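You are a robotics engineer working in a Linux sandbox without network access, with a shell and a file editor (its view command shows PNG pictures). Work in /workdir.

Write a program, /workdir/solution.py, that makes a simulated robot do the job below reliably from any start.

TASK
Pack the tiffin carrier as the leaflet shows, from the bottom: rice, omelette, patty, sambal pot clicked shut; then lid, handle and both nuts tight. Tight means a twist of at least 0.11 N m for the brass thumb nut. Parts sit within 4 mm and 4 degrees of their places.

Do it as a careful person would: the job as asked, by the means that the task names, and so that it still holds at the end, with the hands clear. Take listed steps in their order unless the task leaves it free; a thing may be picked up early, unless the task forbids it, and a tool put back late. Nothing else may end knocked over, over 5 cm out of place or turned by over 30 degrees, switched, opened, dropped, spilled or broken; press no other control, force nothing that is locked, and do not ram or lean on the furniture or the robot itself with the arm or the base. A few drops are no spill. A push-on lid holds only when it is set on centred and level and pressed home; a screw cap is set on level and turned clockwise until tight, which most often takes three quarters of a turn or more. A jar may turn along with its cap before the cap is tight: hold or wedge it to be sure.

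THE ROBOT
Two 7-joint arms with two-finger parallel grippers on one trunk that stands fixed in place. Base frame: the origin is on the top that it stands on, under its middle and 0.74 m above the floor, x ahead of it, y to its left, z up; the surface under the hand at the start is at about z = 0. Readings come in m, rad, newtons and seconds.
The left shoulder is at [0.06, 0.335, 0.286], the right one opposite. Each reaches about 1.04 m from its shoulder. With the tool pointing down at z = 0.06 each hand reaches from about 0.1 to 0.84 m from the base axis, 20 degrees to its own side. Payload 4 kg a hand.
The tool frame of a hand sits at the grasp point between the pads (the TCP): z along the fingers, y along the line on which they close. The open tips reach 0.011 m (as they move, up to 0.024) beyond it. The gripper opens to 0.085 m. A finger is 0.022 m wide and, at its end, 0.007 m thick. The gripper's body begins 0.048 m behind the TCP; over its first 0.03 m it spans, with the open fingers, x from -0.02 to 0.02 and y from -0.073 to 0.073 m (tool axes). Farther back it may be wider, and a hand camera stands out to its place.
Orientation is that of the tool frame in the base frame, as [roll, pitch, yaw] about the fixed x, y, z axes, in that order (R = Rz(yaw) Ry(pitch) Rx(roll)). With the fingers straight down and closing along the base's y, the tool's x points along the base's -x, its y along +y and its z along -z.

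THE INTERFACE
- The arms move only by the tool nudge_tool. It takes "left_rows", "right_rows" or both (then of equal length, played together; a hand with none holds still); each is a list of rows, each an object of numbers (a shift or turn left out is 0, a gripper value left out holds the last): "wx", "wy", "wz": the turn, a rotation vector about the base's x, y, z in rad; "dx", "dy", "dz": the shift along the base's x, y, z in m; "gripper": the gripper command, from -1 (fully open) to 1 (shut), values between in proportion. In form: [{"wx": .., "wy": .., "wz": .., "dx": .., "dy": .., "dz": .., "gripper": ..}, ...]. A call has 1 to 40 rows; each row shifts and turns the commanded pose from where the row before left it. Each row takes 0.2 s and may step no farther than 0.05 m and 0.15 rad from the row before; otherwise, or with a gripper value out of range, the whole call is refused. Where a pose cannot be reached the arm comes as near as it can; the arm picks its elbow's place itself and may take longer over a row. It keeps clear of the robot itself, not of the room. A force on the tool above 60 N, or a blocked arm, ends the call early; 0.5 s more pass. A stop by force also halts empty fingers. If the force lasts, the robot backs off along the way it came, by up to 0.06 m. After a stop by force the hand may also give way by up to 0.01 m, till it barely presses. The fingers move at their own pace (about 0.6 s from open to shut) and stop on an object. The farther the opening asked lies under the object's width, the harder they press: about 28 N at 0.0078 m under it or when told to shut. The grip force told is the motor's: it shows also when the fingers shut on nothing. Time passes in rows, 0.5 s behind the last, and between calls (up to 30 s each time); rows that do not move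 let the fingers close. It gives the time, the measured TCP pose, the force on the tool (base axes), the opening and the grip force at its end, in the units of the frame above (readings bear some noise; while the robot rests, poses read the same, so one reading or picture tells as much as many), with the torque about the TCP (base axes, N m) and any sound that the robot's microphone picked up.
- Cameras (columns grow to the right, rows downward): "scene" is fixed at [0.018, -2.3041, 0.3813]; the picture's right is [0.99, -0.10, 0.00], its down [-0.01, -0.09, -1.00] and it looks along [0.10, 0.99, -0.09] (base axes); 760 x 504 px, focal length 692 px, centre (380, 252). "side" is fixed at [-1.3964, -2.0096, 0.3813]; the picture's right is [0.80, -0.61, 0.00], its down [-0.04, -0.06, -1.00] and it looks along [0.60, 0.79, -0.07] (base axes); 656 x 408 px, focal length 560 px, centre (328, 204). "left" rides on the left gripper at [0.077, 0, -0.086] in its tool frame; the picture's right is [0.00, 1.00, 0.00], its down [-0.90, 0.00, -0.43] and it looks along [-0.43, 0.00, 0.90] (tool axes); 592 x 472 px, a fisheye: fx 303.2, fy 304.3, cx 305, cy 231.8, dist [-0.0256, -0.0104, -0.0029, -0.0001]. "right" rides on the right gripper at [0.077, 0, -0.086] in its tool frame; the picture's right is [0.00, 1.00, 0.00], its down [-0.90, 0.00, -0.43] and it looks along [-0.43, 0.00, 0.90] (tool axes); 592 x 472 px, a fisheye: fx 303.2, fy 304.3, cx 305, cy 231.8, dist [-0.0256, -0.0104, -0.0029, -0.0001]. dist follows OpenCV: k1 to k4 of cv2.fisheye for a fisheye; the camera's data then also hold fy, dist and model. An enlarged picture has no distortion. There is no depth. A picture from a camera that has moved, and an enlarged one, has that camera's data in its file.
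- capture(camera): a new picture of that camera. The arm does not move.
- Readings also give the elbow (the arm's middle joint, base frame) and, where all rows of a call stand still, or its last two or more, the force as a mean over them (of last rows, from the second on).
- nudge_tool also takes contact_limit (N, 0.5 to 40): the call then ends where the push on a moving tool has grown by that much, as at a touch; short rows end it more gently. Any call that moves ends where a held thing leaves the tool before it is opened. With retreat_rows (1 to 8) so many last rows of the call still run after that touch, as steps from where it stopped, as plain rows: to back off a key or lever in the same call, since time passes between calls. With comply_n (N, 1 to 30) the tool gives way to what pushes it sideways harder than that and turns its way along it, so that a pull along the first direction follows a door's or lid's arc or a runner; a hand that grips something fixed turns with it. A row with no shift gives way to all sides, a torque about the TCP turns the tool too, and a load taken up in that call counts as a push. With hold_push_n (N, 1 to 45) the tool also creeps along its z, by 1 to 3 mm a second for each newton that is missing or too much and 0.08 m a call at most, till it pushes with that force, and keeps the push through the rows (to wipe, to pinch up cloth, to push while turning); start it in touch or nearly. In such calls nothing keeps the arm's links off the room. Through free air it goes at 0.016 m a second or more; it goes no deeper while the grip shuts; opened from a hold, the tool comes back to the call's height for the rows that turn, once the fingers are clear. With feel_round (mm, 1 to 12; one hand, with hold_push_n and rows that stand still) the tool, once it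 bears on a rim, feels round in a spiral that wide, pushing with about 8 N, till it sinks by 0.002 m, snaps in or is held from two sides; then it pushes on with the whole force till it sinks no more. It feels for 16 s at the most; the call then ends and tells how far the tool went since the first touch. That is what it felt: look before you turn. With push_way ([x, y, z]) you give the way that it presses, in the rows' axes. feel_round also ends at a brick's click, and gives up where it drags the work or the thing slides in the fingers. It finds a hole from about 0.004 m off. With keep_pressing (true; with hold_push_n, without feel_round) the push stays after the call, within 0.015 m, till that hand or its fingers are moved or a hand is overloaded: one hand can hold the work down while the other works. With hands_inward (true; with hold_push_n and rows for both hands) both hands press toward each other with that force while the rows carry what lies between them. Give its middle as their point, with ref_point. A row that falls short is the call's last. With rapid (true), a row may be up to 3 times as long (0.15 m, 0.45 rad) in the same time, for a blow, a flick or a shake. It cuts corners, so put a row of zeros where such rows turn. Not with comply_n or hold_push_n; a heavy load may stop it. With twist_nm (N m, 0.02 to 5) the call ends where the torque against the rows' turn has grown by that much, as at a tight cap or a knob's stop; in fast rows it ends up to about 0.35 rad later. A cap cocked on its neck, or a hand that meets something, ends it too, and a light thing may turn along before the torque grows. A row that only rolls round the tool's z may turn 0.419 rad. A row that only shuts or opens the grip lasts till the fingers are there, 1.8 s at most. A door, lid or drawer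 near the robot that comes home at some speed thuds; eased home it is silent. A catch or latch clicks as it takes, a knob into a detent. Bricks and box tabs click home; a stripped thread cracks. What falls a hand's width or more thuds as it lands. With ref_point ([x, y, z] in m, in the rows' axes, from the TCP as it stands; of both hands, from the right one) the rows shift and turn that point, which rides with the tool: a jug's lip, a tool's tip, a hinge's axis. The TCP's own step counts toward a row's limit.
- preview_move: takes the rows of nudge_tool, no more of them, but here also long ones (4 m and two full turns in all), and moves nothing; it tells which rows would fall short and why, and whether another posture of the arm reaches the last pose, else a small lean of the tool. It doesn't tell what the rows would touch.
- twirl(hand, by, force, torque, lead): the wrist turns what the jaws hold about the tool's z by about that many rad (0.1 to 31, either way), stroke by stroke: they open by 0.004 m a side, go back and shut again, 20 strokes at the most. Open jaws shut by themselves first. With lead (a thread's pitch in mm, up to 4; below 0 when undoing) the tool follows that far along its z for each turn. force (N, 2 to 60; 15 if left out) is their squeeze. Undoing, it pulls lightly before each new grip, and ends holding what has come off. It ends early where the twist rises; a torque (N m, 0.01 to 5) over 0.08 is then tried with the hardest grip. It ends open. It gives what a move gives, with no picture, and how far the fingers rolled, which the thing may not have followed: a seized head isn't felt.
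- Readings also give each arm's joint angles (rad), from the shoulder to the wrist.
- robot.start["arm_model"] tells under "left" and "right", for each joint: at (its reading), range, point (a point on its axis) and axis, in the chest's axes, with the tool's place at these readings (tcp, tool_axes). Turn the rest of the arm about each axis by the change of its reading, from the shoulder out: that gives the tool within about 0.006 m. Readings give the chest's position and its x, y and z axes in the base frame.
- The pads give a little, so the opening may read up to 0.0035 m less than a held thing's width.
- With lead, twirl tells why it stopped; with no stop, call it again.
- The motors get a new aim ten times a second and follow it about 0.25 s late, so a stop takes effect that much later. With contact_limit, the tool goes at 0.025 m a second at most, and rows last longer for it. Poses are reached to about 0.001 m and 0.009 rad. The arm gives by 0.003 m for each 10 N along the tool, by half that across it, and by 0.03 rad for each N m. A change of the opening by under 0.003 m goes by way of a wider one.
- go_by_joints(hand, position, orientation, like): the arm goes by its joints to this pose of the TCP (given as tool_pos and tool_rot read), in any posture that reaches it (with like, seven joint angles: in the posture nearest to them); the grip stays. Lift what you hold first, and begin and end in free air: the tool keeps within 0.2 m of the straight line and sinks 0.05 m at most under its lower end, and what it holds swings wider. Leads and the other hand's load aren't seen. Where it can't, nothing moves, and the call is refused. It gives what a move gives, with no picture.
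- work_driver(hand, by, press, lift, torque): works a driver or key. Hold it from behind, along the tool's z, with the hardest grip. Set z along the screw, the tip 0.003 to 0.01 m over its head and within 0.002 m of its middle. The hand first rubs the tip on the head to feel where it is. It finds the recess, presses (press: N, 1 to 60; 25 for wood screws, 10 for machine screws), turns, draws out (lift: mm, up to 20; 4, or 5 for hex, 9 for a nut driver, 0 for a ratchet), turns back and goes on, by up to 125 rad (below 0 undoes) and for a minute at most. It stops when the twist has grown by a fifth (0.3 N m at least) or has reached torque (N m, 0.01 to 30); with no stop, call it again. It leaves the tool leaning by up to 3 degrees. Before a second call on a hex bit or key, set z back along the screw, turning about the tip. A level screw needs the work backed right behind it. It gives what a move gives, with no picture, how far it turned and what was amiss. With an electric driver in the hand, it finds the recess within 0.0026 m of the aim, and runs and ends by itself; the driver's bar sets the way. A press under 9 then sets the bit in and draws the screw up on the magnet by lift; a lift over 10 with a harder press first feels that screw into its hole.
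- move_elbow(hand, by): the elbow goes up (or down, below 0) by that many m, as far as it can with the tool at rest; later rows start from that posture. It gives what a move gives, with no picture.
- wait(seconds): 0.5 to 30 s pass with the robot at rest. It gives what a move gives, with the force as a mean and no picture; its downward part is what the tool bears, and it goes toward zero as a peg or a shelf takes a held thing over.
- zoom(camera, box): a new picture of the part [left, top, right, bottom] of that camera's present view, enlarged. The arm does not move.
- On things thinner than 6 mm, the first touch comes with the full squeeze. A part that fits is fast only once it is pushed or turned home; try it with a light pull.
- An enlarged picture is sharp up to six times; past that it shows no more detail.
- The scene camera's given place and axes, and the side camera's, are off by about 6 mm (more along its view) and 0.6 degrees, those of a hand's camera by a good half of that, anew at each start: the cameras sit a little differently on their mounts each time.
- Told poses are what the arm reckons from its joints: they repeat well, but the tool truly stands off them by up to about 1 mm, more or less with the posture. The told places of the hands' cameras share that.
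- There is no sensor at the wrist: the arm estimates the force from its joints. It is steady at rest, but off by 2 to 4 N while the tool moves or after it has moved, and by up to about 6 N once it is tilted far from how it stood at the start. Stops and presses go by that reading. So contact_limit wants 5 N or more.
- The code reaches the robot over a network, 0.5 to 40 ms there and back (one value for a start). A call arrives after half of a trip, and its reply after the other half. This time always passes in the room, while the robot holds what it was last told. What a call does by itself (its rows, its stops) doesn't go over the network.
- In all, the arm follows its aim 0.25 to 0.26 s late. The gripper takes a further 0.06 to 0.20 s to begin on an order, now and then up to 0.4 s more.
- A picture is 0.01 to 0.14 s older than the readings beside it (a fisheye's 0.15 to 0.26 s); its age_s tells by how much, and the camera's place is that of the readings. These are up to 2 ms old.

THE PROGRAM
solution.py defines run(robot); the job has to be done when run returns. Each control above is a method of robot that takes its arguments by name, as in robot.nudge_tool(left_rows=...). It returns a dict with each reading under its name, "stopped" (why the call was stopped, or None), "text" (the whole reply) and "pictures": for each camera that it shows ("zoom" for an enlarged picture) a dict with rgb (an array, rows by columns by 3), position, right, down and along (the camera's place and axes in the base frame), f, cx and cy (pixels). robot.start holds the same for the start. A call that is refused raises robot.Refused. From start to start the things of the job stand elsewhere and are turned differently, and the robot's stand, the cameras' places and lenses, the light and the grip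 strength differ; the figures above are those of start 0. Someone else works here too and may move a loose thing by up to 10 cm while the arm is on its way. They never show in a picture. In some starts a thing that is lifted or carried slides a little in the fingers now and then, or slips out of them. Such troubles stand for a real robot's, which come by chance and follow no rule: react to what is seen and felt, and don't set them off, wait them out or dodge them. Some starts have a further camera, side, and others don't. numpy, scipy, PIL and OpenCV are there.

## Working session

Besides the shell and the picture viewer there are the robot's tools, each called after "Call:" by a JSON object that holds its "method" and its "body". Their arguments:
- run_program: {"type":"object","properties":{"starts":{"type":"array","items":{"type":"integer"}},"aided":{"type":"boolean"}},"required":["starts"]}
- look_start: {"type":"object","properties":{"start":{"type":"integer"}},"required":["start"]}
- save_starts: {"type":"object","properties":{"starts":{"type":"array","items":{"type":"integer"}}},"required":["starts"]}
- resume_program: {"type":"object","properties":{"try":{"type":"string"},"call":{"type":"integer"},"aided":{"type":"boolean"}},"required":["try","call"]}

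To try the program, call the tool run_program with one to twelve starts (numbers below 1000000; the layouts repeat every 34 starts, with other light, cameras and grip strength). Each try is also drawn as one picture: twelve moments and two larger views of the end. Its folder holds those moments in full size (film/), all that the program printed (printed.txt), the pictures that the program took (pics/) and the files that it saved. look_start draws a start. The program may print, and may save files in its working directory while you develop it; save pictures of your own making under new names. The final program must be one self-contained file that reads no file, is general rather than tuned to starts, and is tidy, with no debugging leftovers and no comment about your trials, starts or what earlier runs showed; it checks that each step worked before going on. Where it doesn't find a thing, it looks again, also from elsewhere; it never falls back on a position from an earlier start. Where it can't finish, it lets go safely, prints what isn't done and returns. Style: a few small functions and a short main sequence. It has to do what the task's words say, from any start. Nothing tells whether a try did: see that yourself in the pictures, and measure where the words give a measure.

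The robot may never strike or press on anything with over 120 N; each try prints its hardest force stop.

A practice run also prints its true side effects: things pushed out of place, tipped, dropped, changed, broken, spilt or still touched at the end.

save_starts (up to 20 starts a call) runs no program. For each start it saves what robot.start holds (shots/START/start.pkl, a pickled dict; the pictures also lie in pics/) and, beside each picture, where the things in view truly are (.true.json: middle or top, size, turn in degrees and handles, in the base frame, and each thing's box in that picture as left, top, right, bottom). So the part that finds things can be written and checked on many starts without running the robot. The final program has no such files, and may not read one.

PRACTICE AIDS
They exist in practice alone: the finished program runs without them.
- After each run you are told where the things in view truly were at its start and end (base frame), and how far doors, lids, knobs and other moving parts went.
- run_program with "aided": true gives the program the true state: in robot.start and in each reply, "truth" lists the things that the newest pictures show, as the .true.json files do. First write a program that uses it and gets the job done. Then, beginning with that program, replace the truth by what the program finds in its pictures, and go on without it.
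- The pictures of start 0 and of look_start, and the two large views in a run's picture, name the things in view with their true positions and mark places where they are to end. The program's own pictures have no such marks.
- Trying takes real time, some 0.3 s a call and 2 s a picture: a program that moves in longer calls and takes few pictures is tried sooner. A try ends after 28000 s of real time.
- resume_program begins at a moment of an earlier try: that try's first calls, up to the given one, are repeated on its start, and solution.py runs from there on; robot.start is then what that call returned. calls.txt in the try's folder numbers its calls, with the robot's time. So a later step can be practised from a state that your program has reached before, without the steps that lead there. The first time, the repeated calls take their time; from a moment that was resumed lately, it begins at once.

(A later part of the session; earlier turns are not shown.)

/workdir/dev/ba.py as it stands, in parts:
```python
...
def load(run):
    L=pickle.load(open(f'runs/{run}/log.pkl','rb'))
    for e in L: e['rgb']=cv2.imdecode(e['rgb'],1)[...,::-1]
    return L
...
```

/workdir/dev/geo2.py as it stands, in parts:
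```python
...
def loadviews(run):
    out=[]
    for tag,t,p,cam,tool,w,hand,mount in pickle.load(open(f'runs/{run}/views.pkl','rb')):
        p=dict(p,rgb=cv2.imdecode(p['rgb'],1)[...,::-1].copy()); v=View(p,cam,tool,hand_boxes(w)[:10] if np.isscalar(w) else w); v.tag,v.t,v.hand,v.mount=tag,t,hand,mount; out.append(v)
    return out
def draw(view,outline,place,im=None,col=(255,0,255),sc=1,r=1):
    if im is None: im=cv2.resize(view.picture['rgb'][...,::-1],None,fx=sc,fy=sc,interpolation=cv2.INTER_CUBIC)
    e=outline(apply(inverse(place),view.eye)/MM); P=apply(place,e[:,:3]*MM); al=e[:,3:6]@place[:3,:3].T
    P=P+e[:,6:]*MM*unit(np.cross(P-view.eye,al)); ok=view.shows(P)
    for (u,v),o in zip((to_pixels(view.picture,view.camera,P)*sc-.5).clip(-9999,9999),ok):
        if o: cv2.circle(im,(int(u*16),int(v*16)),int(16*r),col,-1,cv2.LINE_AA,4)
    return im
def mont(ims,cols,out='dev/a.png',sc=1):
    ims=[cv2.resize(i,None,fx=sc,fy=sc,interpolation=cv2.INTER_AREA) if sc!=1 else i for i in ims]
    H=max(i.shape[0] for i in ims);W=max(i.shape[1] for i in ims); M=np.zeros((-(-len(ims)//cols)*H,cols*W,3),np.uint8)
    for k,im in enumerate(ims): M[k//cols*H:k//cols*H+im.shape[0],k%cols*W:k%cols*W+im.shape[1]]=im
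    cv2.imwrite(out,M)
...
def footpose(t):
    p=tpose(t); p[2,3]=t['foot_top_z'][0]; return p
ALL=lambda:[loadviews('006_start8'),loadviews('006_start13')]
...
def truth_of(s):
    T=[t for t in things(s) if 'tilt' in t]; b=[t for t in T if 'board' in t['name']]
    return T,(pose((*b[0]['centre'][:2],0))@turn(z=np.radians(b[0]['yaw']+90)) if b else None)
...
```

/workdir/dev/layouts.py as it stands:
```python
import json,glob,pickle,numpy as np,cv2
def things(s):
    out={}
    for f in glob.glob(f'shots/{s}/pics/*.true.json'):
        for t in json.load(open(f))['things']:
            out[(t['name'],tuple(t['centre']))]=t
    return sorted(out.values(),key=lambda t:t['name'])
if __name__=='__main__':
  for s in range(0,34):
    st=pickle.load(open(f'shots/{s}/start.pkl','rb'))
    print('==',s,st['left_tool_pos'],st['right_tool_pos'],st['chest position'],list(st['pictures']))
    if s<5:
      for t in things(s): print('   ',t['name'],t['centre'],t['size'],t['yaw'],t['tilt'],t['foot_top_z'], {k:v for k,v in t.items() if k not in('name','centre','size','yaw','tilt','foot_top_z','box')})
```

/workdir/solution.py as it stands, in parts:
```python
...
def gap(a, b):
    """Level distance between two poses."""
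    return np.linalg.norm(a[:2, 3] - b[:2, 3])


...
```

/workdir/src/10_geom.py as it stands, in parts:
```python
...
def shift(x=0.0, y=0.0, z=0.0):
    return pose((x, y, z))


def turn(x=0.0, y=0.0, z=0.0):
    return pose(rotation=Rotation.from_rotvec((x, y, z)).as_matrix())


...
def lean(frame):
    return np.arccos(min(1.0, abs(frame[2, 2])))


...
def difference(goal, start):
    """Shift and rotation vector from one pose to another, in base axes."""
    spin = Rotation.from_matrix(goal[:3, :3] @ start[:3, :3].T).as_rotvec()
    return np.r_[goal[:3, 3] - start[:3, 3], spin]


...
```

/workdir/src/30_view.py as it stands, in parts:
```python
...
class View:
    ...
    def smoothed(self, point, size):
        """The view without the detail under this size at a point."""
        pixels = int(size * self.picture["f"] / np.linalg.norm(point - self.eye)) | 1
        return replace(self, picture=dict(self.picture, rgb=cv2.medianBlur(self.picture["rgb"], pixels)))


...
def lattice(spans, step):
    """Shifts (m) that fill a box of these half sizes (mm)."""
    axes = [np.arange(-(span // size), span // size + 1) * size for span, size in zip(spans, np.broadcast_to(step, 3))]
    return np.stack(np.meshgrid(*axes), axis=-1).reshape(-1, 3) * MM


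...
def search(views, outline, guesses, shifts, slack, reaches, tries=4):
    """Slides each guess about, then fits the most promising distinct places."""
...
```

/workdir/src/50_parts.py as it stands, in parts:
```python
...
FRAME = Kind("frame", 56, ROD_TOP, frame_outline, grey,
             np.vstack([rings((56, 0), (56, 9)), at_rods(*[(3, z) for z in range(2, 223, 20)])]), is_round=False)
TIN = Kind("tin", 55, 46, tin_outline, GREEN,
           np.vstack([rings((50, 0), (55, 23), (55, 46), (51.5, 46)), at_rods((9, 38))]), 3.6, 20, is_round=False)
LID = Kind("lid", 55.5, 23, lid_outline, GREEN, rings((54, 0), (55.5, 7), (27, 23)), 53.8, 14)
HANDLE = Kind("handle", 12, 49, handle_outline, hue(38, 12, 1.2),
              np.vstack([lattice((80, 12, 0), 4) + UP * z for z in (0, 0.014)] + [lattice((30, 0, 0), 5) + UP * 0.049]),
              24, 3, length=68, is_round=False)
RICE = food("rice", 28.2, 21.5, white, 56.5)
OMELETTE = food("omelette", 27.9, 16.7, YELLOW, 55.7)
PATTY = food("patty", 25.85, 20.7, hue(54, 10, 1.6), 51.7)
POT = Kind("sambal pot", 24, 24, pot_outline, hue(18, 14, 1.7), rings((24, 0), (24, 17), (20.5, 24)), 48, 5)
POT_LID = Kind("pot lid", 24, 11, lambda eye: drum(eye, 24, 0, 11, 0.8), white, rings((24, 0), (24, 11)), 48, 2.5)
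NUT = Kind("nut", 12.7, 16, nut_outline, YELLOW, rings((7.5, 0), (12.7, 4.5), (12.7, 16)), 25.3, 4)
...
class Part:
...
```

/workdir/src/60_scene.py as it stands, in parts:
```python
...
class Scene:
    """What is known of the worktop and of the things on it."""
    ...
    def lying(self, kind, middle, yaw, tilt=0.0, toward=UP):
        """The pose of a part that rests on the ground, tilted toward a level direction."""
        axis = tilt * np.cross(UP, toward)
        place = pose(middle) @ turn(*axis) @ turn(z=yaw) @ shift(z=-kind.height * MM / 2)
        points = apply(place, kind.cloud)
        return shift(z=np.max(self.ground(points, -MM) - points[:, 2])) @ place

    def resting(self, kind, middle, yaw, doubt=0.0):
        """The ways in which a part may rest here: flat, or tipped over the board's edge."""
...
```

```bash
cd /workdir; cat dev/ex4.py; echo -----; cat dev/ex5.py; echo ------; cat dev/ex6.py; echo; cat dev/t_find.py
```

```text
def main(robot):
    A={h:Arm(robot,h) for h in HANDS}; views=[]
    for a in A.values():
        m=a.mount; a.calibrate(); d=difference(inverse(m)@a.mount,np.eye(4)); print(a.hand,d[:3]*1e3,np.degrees(d[3:]))
    T=robot.start['truth']; get=lambda n,i=0:[t for t in T if t['name']==n][i]
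    def shots(a,t,tag,targets,dist,yaws=(0,1.6,-1.6,3.1),offs=((.02,0),(.05,.05),(.05,-.05),(.0,0))):
        c=np.mean([p for p,r in targets],0); first=True
        for yaw,(ox,oy) in zip(yaws,offs):
            G=D(c[0],c[1],dist,yaw)@shift(-ox,oy)
            if a.posture(G) is None: print('skip',tag,yaw); continue
            H=G.copy(); H[2,3]=max(.3,dist)
            if a.posture(H) is None: print('skipH',tag,yaw); continue
            try:
                a.swing(H); a.move(G,.04); a.act('wait',seconds=.5)
            except robot.Refused as e: print('refused',e); continue
            for p,r in targets:
                v=a.look(np.array(p),r); views.append((tag,t,dict(v.picture,rgb=cv2.imencode('.png',v.picture['rgb'][...,::-1])[1]),v.camera,v.tool,v.width,a.hand,a.mount))
            a.move(H,.05); state(a,tag)
    def simple(a,n,r,dist,i=0,**k):
        t=get(n,i); shots(a,t,n,[(t['centre'],r)],dist,**k)
    L,R=A['left'],A['right']
    L.swing(D(.35,.62,.33,-1))
    t=get('enamel tin',3); e=apply(tpose(t),[[.064,0,.04],[-.064,0,.04]])
    shots(R,t,'enamel tin',[(t['centre'],.085),(e[0],.022),(e[1],.022)],.14)
    t=get('tiffin frame'); e=apply(tpose(t),[[.066,0,.215],[-.066,0,.215]])
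    shots(R,t,'tiffin frame',[(np.array(t['centre'])-[0,0,.11],.09),(e[0],.02),(e[1],.02)],.285)
    t=get('carrying handle'); shots(R,t,'carrying handle',[(t['centre'],.095)],.28,yaws=(0,1.3,-1.3))
    simple(R,'sambal pot',.035,.09); simple(R,'sambal pot lid',.035,.09); simple(R,'brass thumb nut',.02,.09)
    simple(R,'potato patty',.037,.09)
    R.swing(D(.35,-.55,.33,0))
    simple(L,'enamel lid',.07,.12); simple(L,'spring onion omelette',.04,.09); simple(L,'rice mound',.04,.1,yaws=(0,1.3,.6))
    pickle.dump(views,open('views.pkl','wb'))
run=wrap(main)
-----
def main(robot):
    A={h:Arm(robot,h) for h in HANDS}; L,R=A['left'],A['right']
    first=tget(robot,'tiffin frame')['centre'][1]<0.03
    if first:
        R.calibrate(); a=R
        t=tget(robot,'enamel tin',3); P=footpose(t)
        def inhand(P,G):
            held=inverse(G)@P; v=a.look(); v=a.look(apply(a.tool@held,(0,0,.04)),.085)
            Q,s=fit([v],tin_outline,a.tool@held,(3,3,3,5,5,5),(4,3,2,1.5,1,.6,.4,.3)); print(' inhand',s,perr(inverse(a.tool@held)@Q),'world',perr(Q)); tshow(robot,'enamel tin',Q[:3,3]); return Q
        for depth,mode in((.016,'wall'),(.026,'wall'),(.02,'inside')):
            if mode=='wall': G=P@turn(z=-.2)@shift(0,-.053,depth+tip_reach(.003))@FINGERS_DOWN; w0,w1=.03,0
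            else: G=P@turn(z=1.05+np.pi)@shift(0,0,.015+tip_reach(.08))@FINGERS_DOWN; w0,w1=.06,OPEN
            a.swing(high(G,.2)) ; a.set_grip(w0); a.move(G); a.settle(G); state(a,'down'); a.set_grip(w1); state(a,'grip')
            a.move(high(G,.15),.02); state(a,'lift'); inhand(P,G)
            a.move(shift(0,.1)@high(G,.2),.05); a.move(high(G,.15),.05); state(a,'shake'); Q=inhand(P,G)
            a.move(shift(z=.01)@G); a.move(shift(z=-.005)@G,contact_limit=6); state(a,'set'); a.set_grip(w0); a.move(high(G,.15)); a.set_grip(OPEN)
            v=a.look(P[:3,3],.09); P,s=fit([v],tin_outline,P,(3,3,1,1,1,5),(4,3,2,1.5,1,.6,.4,.3)); print(' after',s,perr(P))
        R.move(high(R.tool))
        for a,n,dia,yaw in((R,'potato patty',.052,-.3),(L,'rice mound',.056,0.2)):
            t=tget(robot,n); P=footpose(t); G=D(*P[:2,3],P[2,3]+.005+tip_reach(dia),yaw+np.pi); 
            a.swing(high(G,.2)); a.set_grip(dia+.02); a.move(G); a.settle(G)
            for d in(-.002,0,.001,.0015,.002):
                a.set_grip(dia-d); state(a,f'{n} asked {(dia-d)*1e3:.1f}')
            a.move(high(G,.12),.02); state(a,'lift'); a.look(); tshow(robot,n,P[:3,3]); a.move(G,.02); a.set_grip(dia+.02); a.move(high(G)); a.look(); tshow(robot,n,P[:3,3])
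    else:
        a=R; a.calibrate()
        pot=footpose(tget(robot,'sambal pot')); lid=footpose(tget(robot,'sambal pot lid'))
        G=D(*lid[:2,3],lid[2,3]+.002+tip_reach(.048),np.pi); a.swing(high(G,.15)); a.set_grip(.07); a.move(G); a.settle(G); a.set_grip(0); state(a,'lid'); held=inverse(G)@pose(lid[:3,3])
        a.move(high(G,.12)); a.look(); G=pose(pot[:3,3]+[0,0,.017])@inverse(held); a.move(high(G,.12)); a.move(shift(z=.012)@G); a.settle(shift(z=.012)@G); a.look()
        a.move(shift(z=-.003)@G,contact_limit=6); state(a,'touch'); a.look(); tshow(robot,'sambal pot lid',G[:3,3])
        for f in(10,15,20,30):
            a.nudge(np.zeros(6),6,hold_push_n=f); state(a,f'press {f}'); a.look(); tshow(robot,'sambal pot lid',G[:3,3])
        a.set_grip(.07); a.move(high(G,.1)); a.look(); tshow(robot,'sambal pot lid',G[:3,3]); a.move(high(G))
        nut=footpose(tget(robot,'brass thumb nut',1)); G=D(*nut[:2,3],nut[2,3]+.004+tip_reach(.025),np.pi); a.swing(high(G,.2)); a.set_grip(.045); a.move(G); a.settle(G); a.set_grip(0); state(a,'nut')
        held=inverse(G)@pose(nut[:3,3]); a.move(high(G)); v=a.look(apply(a.tool@held,(0,0,.01)),.025)
        Q,s=fit([v],nut_outline,a.tool@held,(2,2,2,4,4,0),(2,1.5,1,.6,.4,.3)); print(' inhand',s,perr(inverse(a.tool@held)@Q)); held=inverse(a.tool)@Q
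        F=footpose(tget(robot,'tiffin frame')); tip=apply(F,(-.066,0,.222)); G=pose(tip+[0,0,.03])@inverse(held); a.swing(high(G)); a.move(shift(.06)@G); a.act('wait',seconds=.5)
        v=a.look(tip,.02); F,s=fit([v],rods_outline,F,(2,2,.01,.01,.01,.01),(2,1.5,1,.6,.4,.3)); tip=apply(F,(-.066,0,.222)); print(' tip',tip*1e3,s)
        G=pose(tip+[0,0,.003])@inverse(held); a.move(G); a.settle(G); state(a,'over'); a.move(shift(z=-.012)@G,contact_limit=5); state(a,'touch'); a.look(); tshow(robot,'brass thumb nut',tip)
        for i in range(2):
            a.act('twirl',hand='right',by=6.,force=20,torque=.15,lead=1.); state(a,'twirl'); print(a.readings['text'][-600:]); a.look(); tshow(robot,'brass thumb nut',tip)
run=wrap(main)
------
def main(robot):
    A={h:Arm(robot,h) for h in HANDS}; L,R=A['left'],A['right']
    for a in A.values():
        m=a.mount; a.calibrate(); d=difference(inverse(m)@a.mount,np.eye(4)); print(a.hand,d[:3]*1e3,np.degrees(d[3:]))
    B,s=find_board([keepview('start',a,View(a.lens,a.tool@a.mount,a.tool,a.width)) for a in A.values()]); print(perr(B),s)
    for a,y in((R,.52),(L,.14),(L,.44),(R,.16)):
        a.swing(B@D(.02,a.side*y,.41,a.side*np.pi/2)); a.act('wait',seconds=.5); keepview('survey',a,a.look(),robot.seen); state(a)
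    for t in robot.start['truth']:
        if t['name']=='brass thumb nut' and t.get('tilt',0)>8:
            c=np.array(t['centre'])
            for yaw in(np.pi,2.,-2.):
              for pitch in(0,.3,.5):
                az=np.arctan2(c[1]+.335,c[0]-.06); G=pose(c)@turn(z=az)@turn(y=pitch)@turn(z=yaw)@shift(z=.09)@FINGERS_DOWN@shift(-.02)
                if R.posture(G) is None: continue
                R.swing(high(G,.3)); R.move(G); R.act('wait',seconds=.5); keepview('nut',R,R.look(c,.025),t); R.move(high(G,.3)); break
run=wrap(main)

exec(open('dev/geo2.py').read())
import time,collections
NAMES={'enamel tin':TIN,'enamel lid':LID,'spring onion omelette':OMELETTE,'brass thumb nut':NUT,'potato patty':PATTY,'sambal pot':POT,'rice mound':RICE,'sambal pot lid':POT_LID,'tiffin frame':FRAME,'carrying handle':HANDLE}
KINDS=[TIN]*4+[LID,HANDLE,OMELETTE,PATTY,POT,NUT,NUT,FRAME,RICE,POT_LID]
S=collections.defaultdict(list); O=collections.defaultdict(list)
old=linear_sum_assignment
def linear_sum_assignment(m,maximize):
    r,c=old(m,maximize=True)
    for i,j in zip(r,c):
        S[KINDS[i].name].append(m[i,j]); O[KINDS[i].name].append(m[i,j]-max(m[i,k] for k in range(m.shape[1]) if k not in [c[a] for a in range(len(r)) if KINDS[r[a]] is KINDS[i]]))
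    return r,c
E=collections.defaultdict(list)
for s in SURV:
    V=loadviews(f'008_start{s}'); T,B0=truth_of(s); t0=time.time()
    B=find_board([v for v in V if v.tag=='start']); V=[v for v in V if v.tag=='survey']
    sc=Scene(fit(V,board_outline,B,(10,10,0,0,0,2),(6,4,3,2))[0]); sc.leaflet=find_leaflet(V,sc.board)
    P=sc.find(KINDS,V); bad=[]
    for p in P:
        t=min([t for t in T if NAMES.get(t['name']) is p.kind],key=lambda t:np.linalg.norm(p.middle-t['centre'])); d=(p.middle-t['centre'])*1e3
        dy=0 if p.kind.is_round else (np.degrees(heading(p.place))-t['yaw']+90)%180-90
        e=np.r_[np.hypot(*d[:2]),d[2],dy,np.degrees(lean(p.place))-t['tilt']]; E[p.kind.name].append(abs(e))
        if (abs(e)>(5,3,4,5)).any(): bad.append((p.kind.name,e.round(1).tolist(),t['tilt']))
    print(s,len(P),round(time.time()-t0,1),bad)
for k in S: print(k,'merit',np.min(S[k]).round(2),np.median(S[k]).round(2),'margin',np.sort(O[k])[:3],'err',np.median(E[k],0),np.max(E[k],0))
```

View /workdir/start0/pics/000_right.png

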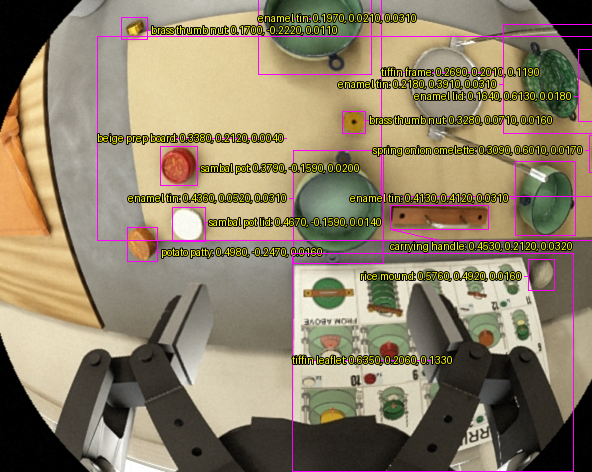

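```bash
cd /workdir; cat runs/007_start8/out.txt | cut -c1-420 | head -60; ls runs/007_start8 runs/007_start8/film
```

```text
[5 18s] down right p [ 508.7 -227.5   48.6] w 29.6 g 0.0 F [0.2, -0.8, 1.7] T [0.09, 0.03, 0.25]  
[6 19s] grip right p [ 508.6 -227.6   48.6] w 3.6 g 26.1 F [0.3, 0.1, 0.7] T [-0.12, 0.1, 0.23]  
[7 21s] lift right p [ 508.5 -227.2  150.2] w 3.6 g 26.8 F [-0.4, 1.2, -2.8] T [-0.15, -0.15, -0.04]  
 inhand 0.48200588264300537 [ 0.61 -0.63 -0.48 -0.48 -0.74 -0.3 ] world [ 457.06 -216.98  109.19    0.09   -0.96   90.66]
   truth {'name': 'enamel tin', 'centre': [0.456, -0.217, 0.132], 'yaw': 91.0, 'tilt': 0, 'foot_top_z': [0.109, 0.156]}
[11 23s] shake right p [ 507.9 -228.   149.7] w 3.6 g 27.2 F [-0.4, 1.0, -0.6] T [-0.14, -0.02, -0.01]  
 inhand 0.5093130410426373 [ 0.42 -0.63 -0.6  -0.29 -0.46 -0.28] world [ 456.19 -217.8   108.96    0.69   -0.75   90.91]
   truth {'name': 'enamel tin', 'centre': [0.456, -0.218, 0.132], 'yaw': 91.0, 'tilt': 0, 'foot_top_z': [0.108, 0.156]}
[15 26s] set right p [ 508.9 -227.3   48.4] w 3.6 g 27.1 F [0.2, -0.4, 0.8] T [-0.07, 0.01, 0.03] stopped in row 1 (right hand): the force on the tool changed by as much as was asked; the commanded pose now lies on the row's line, as far along as the tool got ["stopped in row 1 (right hand): the force on the tool changed by as much as was asked; the commanded pose now lies on the row's line, as far along as the tool 
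 after 0.7057969845340374 [ 456.69 -217.97    7.59   -0.03    0.28   90.63]
[22 34s] down right p [ 508.7 -227.4   58.3] w 29.6 g 0.0 F [0.3, 2.7, 1.8] T [-0.32, -0.05, 0.02]  
[23 36s] grip right p [ 508.6 -227.4   58.3] w 3.6 g 27.2 F [0.3, 2.7, 1.2] T [-0.29, -0.14, -0.05]  
[24 37s] lift right p [ 509.3 -227.7  149.7] w 3.6 g 27.2 F [0.5, -0.7, -1.7] T [0.18, 0.02, -0.11]  
 inhand 0.4963350376733357 [ 0.26  0.39 -1.28 -0.28 -0.41  0.74] world [ 456.82 -218.1    97.89   -0.37   -0.02   91.42]
   truth {'name': 'enamel tin', 'centre': [0.457, -0.218, 0.122], 'yaw': 91.0, 'tilt': 1, 'foot_top_z': [0.098, 0.146]}
[28 40s] shake right p [ 509.  -227.9  150.9] w 3.6 g 26.9 F [1.1, 0.7, -0.5] T [-0.08, 0.07, 0.03]  
 inhand 0.4715545201942555 [ 0.16 -0.01 -1.   -0.29 -0.34  0.57] world [ 456.83 -217.48   99.65    0.3    -0.48   91.01]
   truth {'name': 'enamel tin', 'centre': [0.457, -0.218, 0.123], 'yaw': 91.0, 'tilt': 0, 'foot_top_z': [0.1, 0.147]}
[32 42s] set right p [ 510.2 -227.    58.5] w 3.6 g 27.2 F [-1.2, 1.2, 1.4] T [-0.23, -0.31, 0.13] stopped in row 1 (right hand): the force on the tool changed by as much as was asked; the commanded pose now lies on the row's line, as far along as the tool got ["stopped in row 1 (right hand): the force on the tool changed by as much as was asked; the commanded pose now lies on the row's line, as far along as the tool
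 after 0.7130419784834171 [ 457.05 -218.41    7.52   -0.01    0.28   90.9 ]
[39 63s] down right p [ 457.1 -218.9   35.2] w 60.4 g 0.0 F [1.2, 1.0, 1.8] T [-0.13, 0.12, 0.02]  
[40 69s] grip right p [ 457.  -218.9   35. ] w 77.2 g 0.0 F [0.4, 0.9, 1.9] T [-0.13, 0.02, 0.04]  
[41 71s] lift right p [ 457.  -217.8  150.8] w 77.6 g 0.1 F [0.8, -0.4, -1.4] T [0.0, 0.12, -0.15]  
 inhand 0.46947123510165223 [ 0.21 -0.08  0.26 -0.05 -0.02  0.1 ] world [ 456.9  -217.68  122.81    0.13    0.35   91.37]
   truth {'name': 'enamel tin', 'centre': [0.457, -0.217, 0.147], 'yaw': 91.0, 'tilt': 0, 'foot_top_z': [0.123, 0.17]}
[45 74s] shake right p [ 456.9 -219.   150.3] w 78.4 g 0.1 F [-0.8, 0.5, -0.9] T [-0.06, -0.04, 0.0]  
 inhand 0.49306289671046344 [ 0.24 -0.18  0.37 -0.11  0.04  0.13] world [ 457.08 -218.74  122.42   -0.11   -0.09   90.88]
   truth {'name': 'enamel tin', 'centre': [0.457, -0.218, 0.147], 'yaw': 91.0, 'tilt': 1, 'foot_top_z': [0.123, 0.17]}
[49 77s] set right p [ 457.  -217.8   34.8] w 79.6 g 0.1 F [-0.5, -0.1, 0.7] T [0.03, 0.06, 0.13] stopped in row 1 (right hand): the force on the tool changed by as much as was asked; the commanded pose now lies on the row's line, as far along as the tool got ["stopped in row 1 (right hand): the force on the tool changed by as much as was asked; the commanded pose now lies on the row's line, as far along as the tool 
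 after 0.7761351429558156 [ 457.37 -217.17    7.43    0.      0.07   90.9 ]
[60 96s] potato patty asked 54.0 right p [ 358.6 -497.9   25.8] w 54.4 g 0.1 F [0.6, 0.7, 0.1] T [-0.06, 0.16, 0.08]  
[61 97s] potato patty asked 52.0 right p [ 358.6 -497.9   25.7] w 52.4 g 0.0 F [0.2, 0.4, 0.2] T [0.01, 0.08, 0.1]  
[62 99s] potato patty asked 51.0 right p [ 358.6 -497.9   25.7] w 51.2 g 0.1 F [0.3, 0.2, 0.7] T [0.03, 0.11, 0.11]  
[63 100s] potato patty asked 50.5 right p [ 358.6 -497.9   25.7] w 51.2 g 0.0 F [0.2, 0.4, 0.4] T [-0.01, 0.08, 0.12]  
[64 101s] potato patty asked 50.0 right p [ 358.6 -497.9   25.9] w 50.8 g 1.3 F [-0.2, 0.3, 0.4] T [-0.02, 0.03, 0.12] stopped in row 3 (right hand): the held thing left the tool; the commanded pose is now the measured one ['stopped in row 3 (right hand): the held thing left the tool; the commanded pose is now the measured one']
[65 103s] lift right p [ 358.7 -497.6  120.3] w 50.8 g 1.6 F [-1.7, 0.4, 0.5] T [0.11, -0.28, -0.09]  
   truth {'name': 'potato patty', 'centre': [0.36, -0.497, 0.105], 'yaw': -126.0, 'tilt': 0, 'foot_top_z': [0.094, 0.116]}
   truth {'name': 'potato patty', 'centre': [0.361, -0.498, 0.011], 'yaw': -126.0, 'tilt': 0, 'foot_top_z': [0.0, 0.021]}
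[74 121s] rice mound asked 58.0 left p [373.7 388.1  33.1] w 58.4 g 0.0 F [1.0, -1.2, -0.3] T [0.03, 0.19, 0.02]  
[75 122s] rice mound asked 56.0 left p [373.7 388.1  33. ] w 56.0 g 0.0 F [1.2, -0.9, -0.5] T [-0.03, 0.24, -0.03]  
[76 123s] rice mound asked 55.0 left p [373.7 388.1  33.1] w 56.0 g 0.0 F [1.2, -0.9, -0.4] T [-0.03, 0.23, -0.04]  
[77 124s] rice mound asked 54.5 left p [373.7 388.1  33.1] w 55.6 g 1.4 F [1.2, -0.9, 0.0] T [-0.03, 0.21, -0.06]  
[78 126s] rice mound asked 54.0 left p [373.8 388.2  33.2] w 55.2 g 2.2 F [1.5, -1.5, 0.0] T [0.16, 0.24, -0.06] stopped in row 3 (left hand): the held thing left the tool; the commanded pose is now the measured one ['stopped in row 3 (left hand): the held thing left the tool; the commanded pose is now the measured one']
[79 127s] lift left p [374.2 387.8 121.2] w 56.4 g 0.1 F [0.4, 0.5, 0.0] T [-0.33, 0.12, -0.05]  
   truth {'name': 'rice mound', 'centre': [0.374, 0.388, 0.024], 'yaw': -146.0, 'tilt': 0, 'foot_top_z': [0.008, 0.039]}
   truth {'name': 'rice mound', 'centre': [0.374, 0.388, 0.024], 'yaw': -146.0, 'tilt': 0, 'foot_top_z': [0.008, 0.039]}
runs/007_start8:
calls.txt
film
film.png
out.txt
pics
printed.txt
solution.py
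spy.pkl

runs/007_start8/film:
00_0s.png
01_21s.png
02_27s.png
03_39s.png
04_60s.png
05_69s.png
06_81s.png
07_89s.png
08_101s.png
09_116s.png
10_123s.png
11_133s.png
```

```bash
cd /workdir; cat runs/007_start13/out.txt | cut -c1-520 | head -70; cat runs/007_start13/calls.txt | cut -c1-200 | tail -22
```

```text
[8 14s] lid right p [ 297.  -363.7   31.1] w 48.1 g 34.8 F [-0.1, 0.7, -0.2] T [-0.07, -0.14, -0.05]  
[15 20s] touch right p [ 367.3 -510.6   41.2] w 48.1 g 35.7 F [0.3, 0.1, 1.7] T [0.07, 0.01, 0.0] stopped in row 1 (right hand): the force on the tool changed by as much as was asked; the commanded pose now lies on the row's line, as far along as the tool got ["stopped in row 1 (right hand): the force on the tool changed by as much as was asked; the commanded pose now lies on the row's line, as far along as the tool got"]
   truth {'name': 'sambal pot lid', 'centre': [0.367, -0.511, 0.024], 'yaw': -96.0, 'tilt': 1, 'foot_top_z': [0.018, 0.03]}
[17 22s] press 10 right p [ 367.6 -511.    40.7] w 48.1 g 34.4 F [0.0, 2.0, 9.6] T [-0.07, 0.0, -0.06]  
   truth {'name': 'sambal pot lid', 'centre': [0.368, -0.511, 0.023], 'yaw': -96.0, 'tilt': 1, 'foot_top_z': [0.018, 0.029]}
[19 24s] press 15 right p [ 367.5 -510.6   39.8] w 48.1 g 35.0 F [-1.2, 1.3, 13.3] T [0.27, -0.14, -0.01]  ['heard: snap']
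   truth {'name': 'sambal pot lid', 'centre': [0.368, -0.511, 0.023], 'yaw': -96.0, 'tilt': 0, 'foot_top_z': [0.017, 0.028]}
[21 26s] press 20 right p [ 367.8 -510.9   39.5] w 48.1 g 34.9 F [-2.7, 2.6, 19.6] T [0.07, -0.2, -0.06]  
   truth {'name': 'sambal pot lid', 'centre': [0.368, -0.511, 0.022], 'yaw': -96.0, 'tilt': 0, 'foot_top_z': [0.017, 0.028]}
[23 28s] press 30 right p [ 368.3 -511.6   35.9] w 48.1 g 34.5 F [-2.5, 3.9, 31.0] T [0.17, -0.08, -0.06]  
   truth {'name': 'sambal pot lid', 'centre': [0.368, -0.512, 0.022], 'yaw': -98.0, 'tilt': 0, 'foot_top_z': [0.017, 0.028]}
   truth {'name': 'sambal pot lid', 'centre': [0.368, -0.512, 0.023], 'yaw': -98.0, 'tilt': 0, 'foot_top_z': [0.017, 0.028]}
[32 42s] nut right p [ 621.1 -372.9   28.4] w 25.2 g 35.0 F [-0.3, -0.2, -0.3] T [0.04, -0.05, -0.08]  
 inhand 0.5079665620688796 [-0.71 -0.08  0.48 -0.51  2.91 -0.  ]
 tip [288.04   0.49 230.  ] 0.0
[42 54s] over right p [288.    0.4 260.1] w 24.8 g 34.8 F [0.0, 1.4, -0.4] T [-0.21, 0.02, 0.0]  
[43 55s] touch right p [287.3   0.4 251.3] w 24.8 g 35.1 F [0.5, 0.3, 1.4] T [0.04, -0.03, -0.05] stopped in row 1 (right hand): the force on the tool changed by as much as was asked; the commanded pose now lies on the row's line, as far along as the tool got ["stopped in row 1 (right hand): the force on the tool changed by as much as was asked; the commanded pose now lies on the row's line, as far along as the tool got"]
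   truth {'name': 'brass thumb nut', 'centre': [0.288, 0.001, 0.231], 'yaw': 110.0, 'tilt': 0, 'foot_top_z': [0.223, 0.239]}
[45 87s] twirl right p [285.7  -0.6 251.4] w 38.0 g 0.1 F [-0.6, 1.0, 1.1] T [-0.11, -0.11, 0.03]  ['fingers rolled: 6.004', 'strokes: 4']
t_grip_force: 0.1
left_joint angles: [-0.731, 0.586, -1.311, 1.674, 0.581, 1.34, 2.461]
left_elbow: [0.2229, 0.49, 0.6398]
right_tool_pos: [0.2857, -0.0006, 0.2514]
right_tool_rot: [3.127, -0.059, 0.286]
right_wrist_force: [-0.6, 1.0, 1.1]
right_mean force: [-0.74, 0.69, 0.75]
right_torque: [-0.11, -0.11, 0.03]
right_width: 0.038
right_grip_force: 0.1
right_joint angles: [0.874, 0.257, -0.166, 1.756, 0.103, 1.101, -0.792]
right_elbow: [0.132, -0.2531, 0.6929]
chest position: [-0.0001, -0.0, 0.2859]
chest axes: [[1.0, 0.0, 0.0], [0.0, 1.0, 0.0], [0.0, 0.0, 1.0]]
fingers rolled: 6.004
strokes: 4
   truth {'name': 'brass thumb nut', 'centre': [0.287, -0.001, 0.23], 'yaw': 124.0, 'tilt': 0, 'foot_top_z': [0.222, 0.238]}
[47 119s] twirl right p [285.   -0.1 250.4] w 38.0 g 0.2 F [0.2, -0.9, 0.0] T [0.28, 0.03, -0.06]  ['fingers rolled: 6.004', 'strokes: 4']
eft_grip_force: 0.0
left_joint angles: [-0.731, 0.586, -1.311, 1.674, 0.581, 1.34, 2.461]
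left_elbow: [0.2229, 0.49, 0.6398]
right_tool_pos: [0.285, -0.0001, 0.2504]
right_tool_rot: [3.107, -0.054, 0.573]
right_wrist_force: [0.2, -0.9, 0.0]
right_mean force: [0.23, -0.76, -0.11]
right_torque: [0.28, 0.03, -0.06]
right_width: 0.038
right_grip_force: 0.2
right_joint angles: [0.791, 0.265, -0.279, 1.754, 0.145, 1.103, -0.552]
right_elbow: [0.141, -0.2569, 0.692]
chest position: [-0.0001, -0.0, 0.2859]
chest axes: [[1.0, 0.0, 0.0], [0.0, 1.0, 0.0], [0.0, 0.0, 1.0]]
fingers rolled: 6.004
strokes: 4
   truth {'name': 'brass thumb nut', 'centre': [0.286, -0.001, 0.229], 'yaw': 140.0, 'tilt': 0, 'foot_top_z': [0.221, 0.237]}
27 31.1 s capture
28 33.4 s nudge_tool
29 36.2 s go_by_joints
30 38.5 s nudge_tool
31 40.2 s nudge_tool
32 41.7 s nudge_tool
33 44.2 s nudge_tool
34 44.2 s zoom
35 48.1 s go_by_joints
36 49.2 s nudge_tool
37 50.2 s wait
38 50.2 s zoom
39 51.4 s nudge_tool
40 52.3 s nudge_tool
41 53.2 s nudge_tool
42 54.1 s nudge_tool
43 55.3 s nudge_tool
44 55.3 s capture
45 87.0 s twirl
46 87.0 s capture
47 118.7 s twirl
48 118.7 s capture
```

```bash
cd /workdir; python - <<'E'
import pickle
L=pickle.load(open('runs/007_start13/spy.pkl','rb'))
for n,k,e in L:
    if n=='twirl': print(k); print({a:b for a,b in e.items() if a not in('pictures','truth','text')}); print(e['text'][:1500]); break
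for n,k,e in L:
    if n=='nudge_tool' and 'heard' in e: print({a:b for a,b in e.items() if a not in('pictures','truth','text')}); print(list(e['pictures'])); break
for n,k,e in L:
    if n in('zoom','capture'): print(n,list(e.keys()), {c:{a:b for a,b in p.items() if a!='rgb'} for c,p in e['pictures'].items()}); break
E
ls start0 start0/pics pics | head -40
```

```text
{'hand': 'right', 'by': 6.0, 'force': 20, 'torque': 0.15, 'lead': 1.0}
{'stopped': None, 't': 87.0, 'left_tool_pos': [0.4582, 0.2921, 0.2618], 'left_tool_rot': [-3.141, 0.0, -3.141], 'left_wrist_force': [-2.0, 1.0, 0.1], 'left_mean force': [-1.7, 0.96, 0.05], 'left_torque': [-0.32, -0.34, -0.03], 'left_width': 0.0853, 'left_grip_force': 0.1, 'left_joint angles': [-0.731, 0.586, -1.311, 1.674, 0.581, 1.34, 2.461], 'left_elbow': [0.2229, 0.49, 0.6398], 'right_tool_pos': [0.2857, -0.0006, 0.2514], 'right_tool_rot': [3.127, -0.059, 0.286], 'right_wrist_force': [-0.6, 1.0, 1.1], 'right_mean force': [-0.74, 0.69, 0.75], 'right_torque': [-0.11, -0.11, 0.03], 'right_width': 0.038, 'right_grip_force': 0.1, 'right_joint angles': [0.874, 0.257, -0.166, 1.756, 0.103, 1.101, -0.792], 'right_elbow': [0.132, -0.2531, 0.6929], 'chest position': [-0.0001, -0.0, 0.2859], 'chest axes': [[1.0, 0.0, 0.0], [0.0, 1.0, 0.0], [0.0, 0.0, 1.0]], 'fingers rolled': 6.004, 'strokes': 4, 'wall': 1798049847.1169314}
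t: 87.0
left_tool_pos: [0.4582, 0.2921, 0.2618]
left_tool_rot: [-3.141, 0.0, -3.141]
left_wrist_force: [-2.0, 1.0, 0.1]
left_mean force: [-1.7, 0.96, 0.05]
left_torque: [-0.32, -0.34, -0.03]
left_width: 0.0853
left_grip_force: 0.1
left_joint angles: [-0.731, 0.586, -1.311, 1.674, 0.581, 1.34, 2.461]
left_elbow: [0.2229, 0.49, 0.6398]
right_tool_pos: [0.2857, -0.0006, 0.2514]
right_tool_rot: [3.127, -0.059, 0.286]
right_wrist_force: [-0.6, 1.0, 1.1]
right_mean force: [-0.74, 0.69, 0.75]
right_torque: [-0.11, -0.11, 0.03]
right_width: 0.038
right_grip_force: 0.1
right_joint angles: [0.874, 0.257, -0.166, 1.756, 0.103, 1.101, -0.792]
right_elbow: [0.132, -0.2531, 0.6929]
chest position: [-0.0001, -0.0, 0.2859]
chest axes: [[1.0, 0.0, 0.0], [0.0, 1.0, 0.0], [0.0, 0.0, 1.0]]
fingers rolled: 6.004
strokes: 4
{'stopped': None, 't': 24.0, 'left_tool_pos': [0.4581, 0.2922, 0.2618], 'left_tool_rot': [-3.141, 0.0, -3.141], 'left_wrist_force': [-0.4, -0.4, 0.0], 'left_mean force': [-0.27, -0.23, 0.06], 'left_torque': [0.05, 0.01, -0.07], 'left_width': 0.0853, 'left_grip_force': 0.1, 'left_joint angles': [-0.731, 0.586, -1.311, 1.674, 0.581, 1.342, 2.461], 'left_elbow': [0.2229, 0.49, 0.6398], 'right_tool_pos': [0.3675, -0.5106, 0.0398], 'right_tool_rot': [-3.14, -0.005, -0.002], 'right_wrist_force': [-1.2, 1.3, 13.3], 'right_mean force': [-1.43, 1.55, 13.81], 'right_torque': [0.27, -0.14, -0.01], 'right_width': 0.0481, 'right_grip_force': 35.0, 'right_joint angles': [-0.513, 0.579, 0.035, 2.154, -0.059, 0.407, 0.595], 'right_elbow': [0.2581, -0.448, 0.638], "right joints allow a turn about the tool's z of": [4.712, -3.665], 'chest position': [-0.0001, -0.0, 0.2859], 'chest axes': [[1.0, 0.0, 0.0001], [0.0, 1.0, -0.0002], [-0.0001, 0.0002, 1.0]], 'heard': 'snap', 'wall': 1798049716.7049158}
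[]
zoom ['stopped', 'text', '2.58 times; it has an f, cx and cy of its own', 'truth', 'pictures', 'wall'] {'zoom': {'position': array([ 0.2912, -0.0761,  0.4339]), 'right': array([-1.6e-03,  1.0e+00,  1.0e-04]), 'down': array([0.9022, 0.0014, 0.4312]), 'along': array([ 4.312e-01,  7.000e-04, -9.022e-01]), 'f': 780.8, 'cx': -111.8, 'cy': -27.6, 'age_s': 0.197}}
pics:

start0:
pics

start0/pics:
000_left.json
000_left.png
000_right.json
000_right.png
000_scene.json
000_scene.png
000_side.json
000_side.png
```

```bash
cd /workdir; cat > dev/t_close.py <<'E'
exec(open('dev/geo2.py').read())
import time
NAMES={'enamel tin':TIN,'enamel lid':LID,'spring onion omelette':OMELETTE,'brass thumb nut':NUT,'potato patty':PATTY,'sambal pot':POT,'rice mound':RICE,'sambal pot lid':POT_LID,'tiffin frame':FRAME,'carrying handle':HANDLE}
rng=np.random.default_rng(0)
def loc(v,kind,guesses,span=8):
    mid=Part(kind,guesses[0]).middle
    if kind.is_soft: v=v.smoothed(mid,.0025)
    return search([v],kind.outline,guesses,lattice((span,span,0),1),(3,3,.7,1.5,1.5,0 if kind.is_round else 4),(2,1.5,1,1) if kind.is_soft else (2,1.5,1,.7,.5))
for name,kind in NAMES.items():
    if kind is FRAME: continue
    E=[];S=[];F=[];t0=time.time()
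    for V in ALL():
        for v in V:
            if v.tag!=name or (kind is TIN and v.picture['f']>1000): continue
            P=footpose(v.t)
            for i in range(3):
                Q,s=loc(v,kind,[shift(*rng.normal(0,.003,2))@P@turn(z=rng.normal(0,.03))]); d=difference(Q,P); E.append(np.r_[np.hypot(*d[:2])*1e3,d[2]*1e3,np.degrees(lean(Q)),0 if kind.is_round else np.degrees(d[5])]); S.append(s)
                a=rng.uniform(0,7); r=rng.uniform(.016,.03); Q,s=loc(v,kind,[shift(r*np.cos(a),r*np.sin(a))@P]); 
                if gap(Q,P)>.003: F.append(s)
    E=abs(np.array(E)); print(name,len(S),'score',np.percentile(S,[0,50,100]),'false',np.percentile(F,[50,100]),'err',np.median(E,0),E.max(0),round((time.time()-t0)/len(S)/2,2))
E
python dev/t_close.py
```

```text
enamel tin 24 score [0.68 0.79 0.83] false [0.15 0.21] err [0.78 0.29 0.16 0.27] [1.05 0.53 0.34 4.58] 0.18
enamel lid 18 score [0.86 0.9  0.95] false [0.2  0.26] err [0.42 0.3  0.11 0.  ] [0.62 0.43 0.27 0.  ] 0.17Traceback (most recent call last):
  File "/workdir/dev/t_close.py", line 20, in <module>
    E=abs(np.array(E)); print(name,len(S),'score',np.percentile(S,[0,50,100]),'false',np.percentile(F,[50,100]),'err',np.median(E,0),E.max(0),round((time.time()-t0)/len(S)/2,2))
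                                                  ~~~~~~~~~~~~~^^^^^^^^^^^^^^
    return _quantile_unchecked(
        a, q, axis, out, overwrite_input, method, keepdims, weights)
    return _ureduce(a,
                    func=_quantile_ureduce_func,
    ...<5 lines>...
                    overwrite_input=overwrite_input,
                    method=method)
    r = func(a, **kwargs)
    result = _quantile(arr,
                       quantiles=q,
    ...<2 lines>...
                       out=out,
                       weights=wgt)
    slices_having_nans = np.isnan(arr[-1, ...])
                                  ~~~^^^^^^^^^
IndexError: index -1 is out of bounds for axis 0 with size 0
```

```bash
cd /workdir; sed -i 's/^    E=abs(np.array(E));/    if not S: continue\n    E=abs(np.array(E));/' dev/t_close.py; python dev/t_close.py
cat > dev/t_nut.py <<'E'
exec(open('dev/geo2.py').read())
import time
ims=[]
for s in (0,9,21,30,33):
    V=loadviews(f'008_start{s}'); T,B=truth_of(s); sc=Scene(B)
    for v in V:
        if v.tag!='nut': continue
        mid=np.array(v.t['centre'])+np.random.normal(0,.002,3); t0=time.time()
        G=sc.resting(NUT,mid,0,.003)+[sc.lying(NUT,mid,0,tilt,turn(z=a)[:3,0]) for tilt in (.4,.85,np.pi/2) for a in np.arange(18)*np.pi/9]
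        Q,sco=search([v],nut_outline,G,lattice((8,8,0),1),(3,3,2,8,8,0),(2,1.5,1,.7,.5,.5),tries=10)
        print(s,v.t['tilt'],round(np.degrees(np.arccos(Q[2,2])),1),Q[:3,2],(Part(NUT,Q).middle-v.t['centre'])*1e3,round(sco,2),round(time.time()-t0,2))
        ims.append(draw(v,nut_outline,Q,r=2))
mont(ims,5,sc=.55)
E
python dev/t_nut.py
```

```text
enamel tin 24 score [0.68 0.79 0.83] false [0.15 0.21] err [0.78 0.29 0.16 0.27] [1.05 0.53 0.34 4.58] 0.15
enamel lid 18 score [0.86 0.9  0.95] false [0.2  0.26] err [0.42 0.3  0.11 0.  ] [0.62 0.43 0.27 0.  ] 0.17
brass thumb nut 9 score [0.71 0.74 0.76] false [0.17 0.25] err [0.89 0.04 0.18 0.  ] [1.08 0.1  0.34 0.  ] 0.15
potato patty 12 score [0.88 0.92 0.98] false [0.12 0.19] err [0.87 0.03 0.04 0.  ] [1.   0.06 0.1  0.  ] 0.14
sambal pot 21 score [0.71 0.8  0.86] false [0.18 0.26] err [0.79 0.53 0.32 0.  ] [1.47 0.75 0.53 0.  ] 0.16
rice mound 15 score [0.59 0.64 0.68] false [0.12 0.18] err [0.74 0.03 0.05 0.  ] [0.97 0.08 0.15 0.  ] 0.14
sambal pot lid 3 score [0.96 0.96 0.97] false [0.07 0.12] err [0.35 0.43 0.29 0.  ] [0.39 0.5  0.3  0.  ] 0.23
carrying handle 18 score [0.32 0.6  0.63] false [0.24 0.4 ] err [1.05 0.18 0.31 0.64] [4.07 0.36 0.9  3.61] 0.13
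0 50 49.9 [-0.76 -0.    0.64] [0.65 0.22 0.54] 0.69 0.78
0 50 49.6 [-0.76 -0.    0.65] [-0.41  0.29 -1.21] 0.71 0.75
0 50 50.1 [-0.77 -0.01  0.64] [ 0.61 -0.1   0.17] 0.72 0.99
9 90 90.1 [ 1.    0.06 -0.  ] [0.17 0.26 0.99] 0.65 1.0
9 90 89.7 [1.   0.06 0.  ] [ 0.01  0.43 -0.17] 0.6 0.75
9 90 89.9 [1.   0.06 0.  ] [ 0.1  -0.02  0.05] 0.72 0.8
21 11 18.8 [0.32 0.04 0.95] [-0.2  -0.88  1.02] 0.87 0.83
21 11 13.1 [ 0.23 -0.02  0.97] [ 0.66 -0.97  2.69] 0.71 0.77
21 11 16.4 [ 0.28 -0.02  0.96] [0.32 0.16 2.51] 0.72 0.92
30 90 90.3 [ 1.   -0.05 -0.  ] [-0.38  0.27  0.14] 0.73 0.68
30 90 95.3 [ 1.   -0.03 -0.09] [-0.92  0.27 -0.48] 0.65 0.87
30 90 93.4 [ 1.   -0.07 -0.06] [-1.2  -0.71 -0.79] 0.57 0.89
33 46 46.6 [ 0.07 -0.72  0.69] [-0.28 -1.27  0.6 ] 0.65 0.88
33 46 46.6 [-0.01 -0.73  0.69] [-0.24 -1.35  0.36] 0.68 0.87
33 46 46.8 [ 0.01 -0.73  0.69] [-0.23 -0.95  0.33] 0.64 0.68
```

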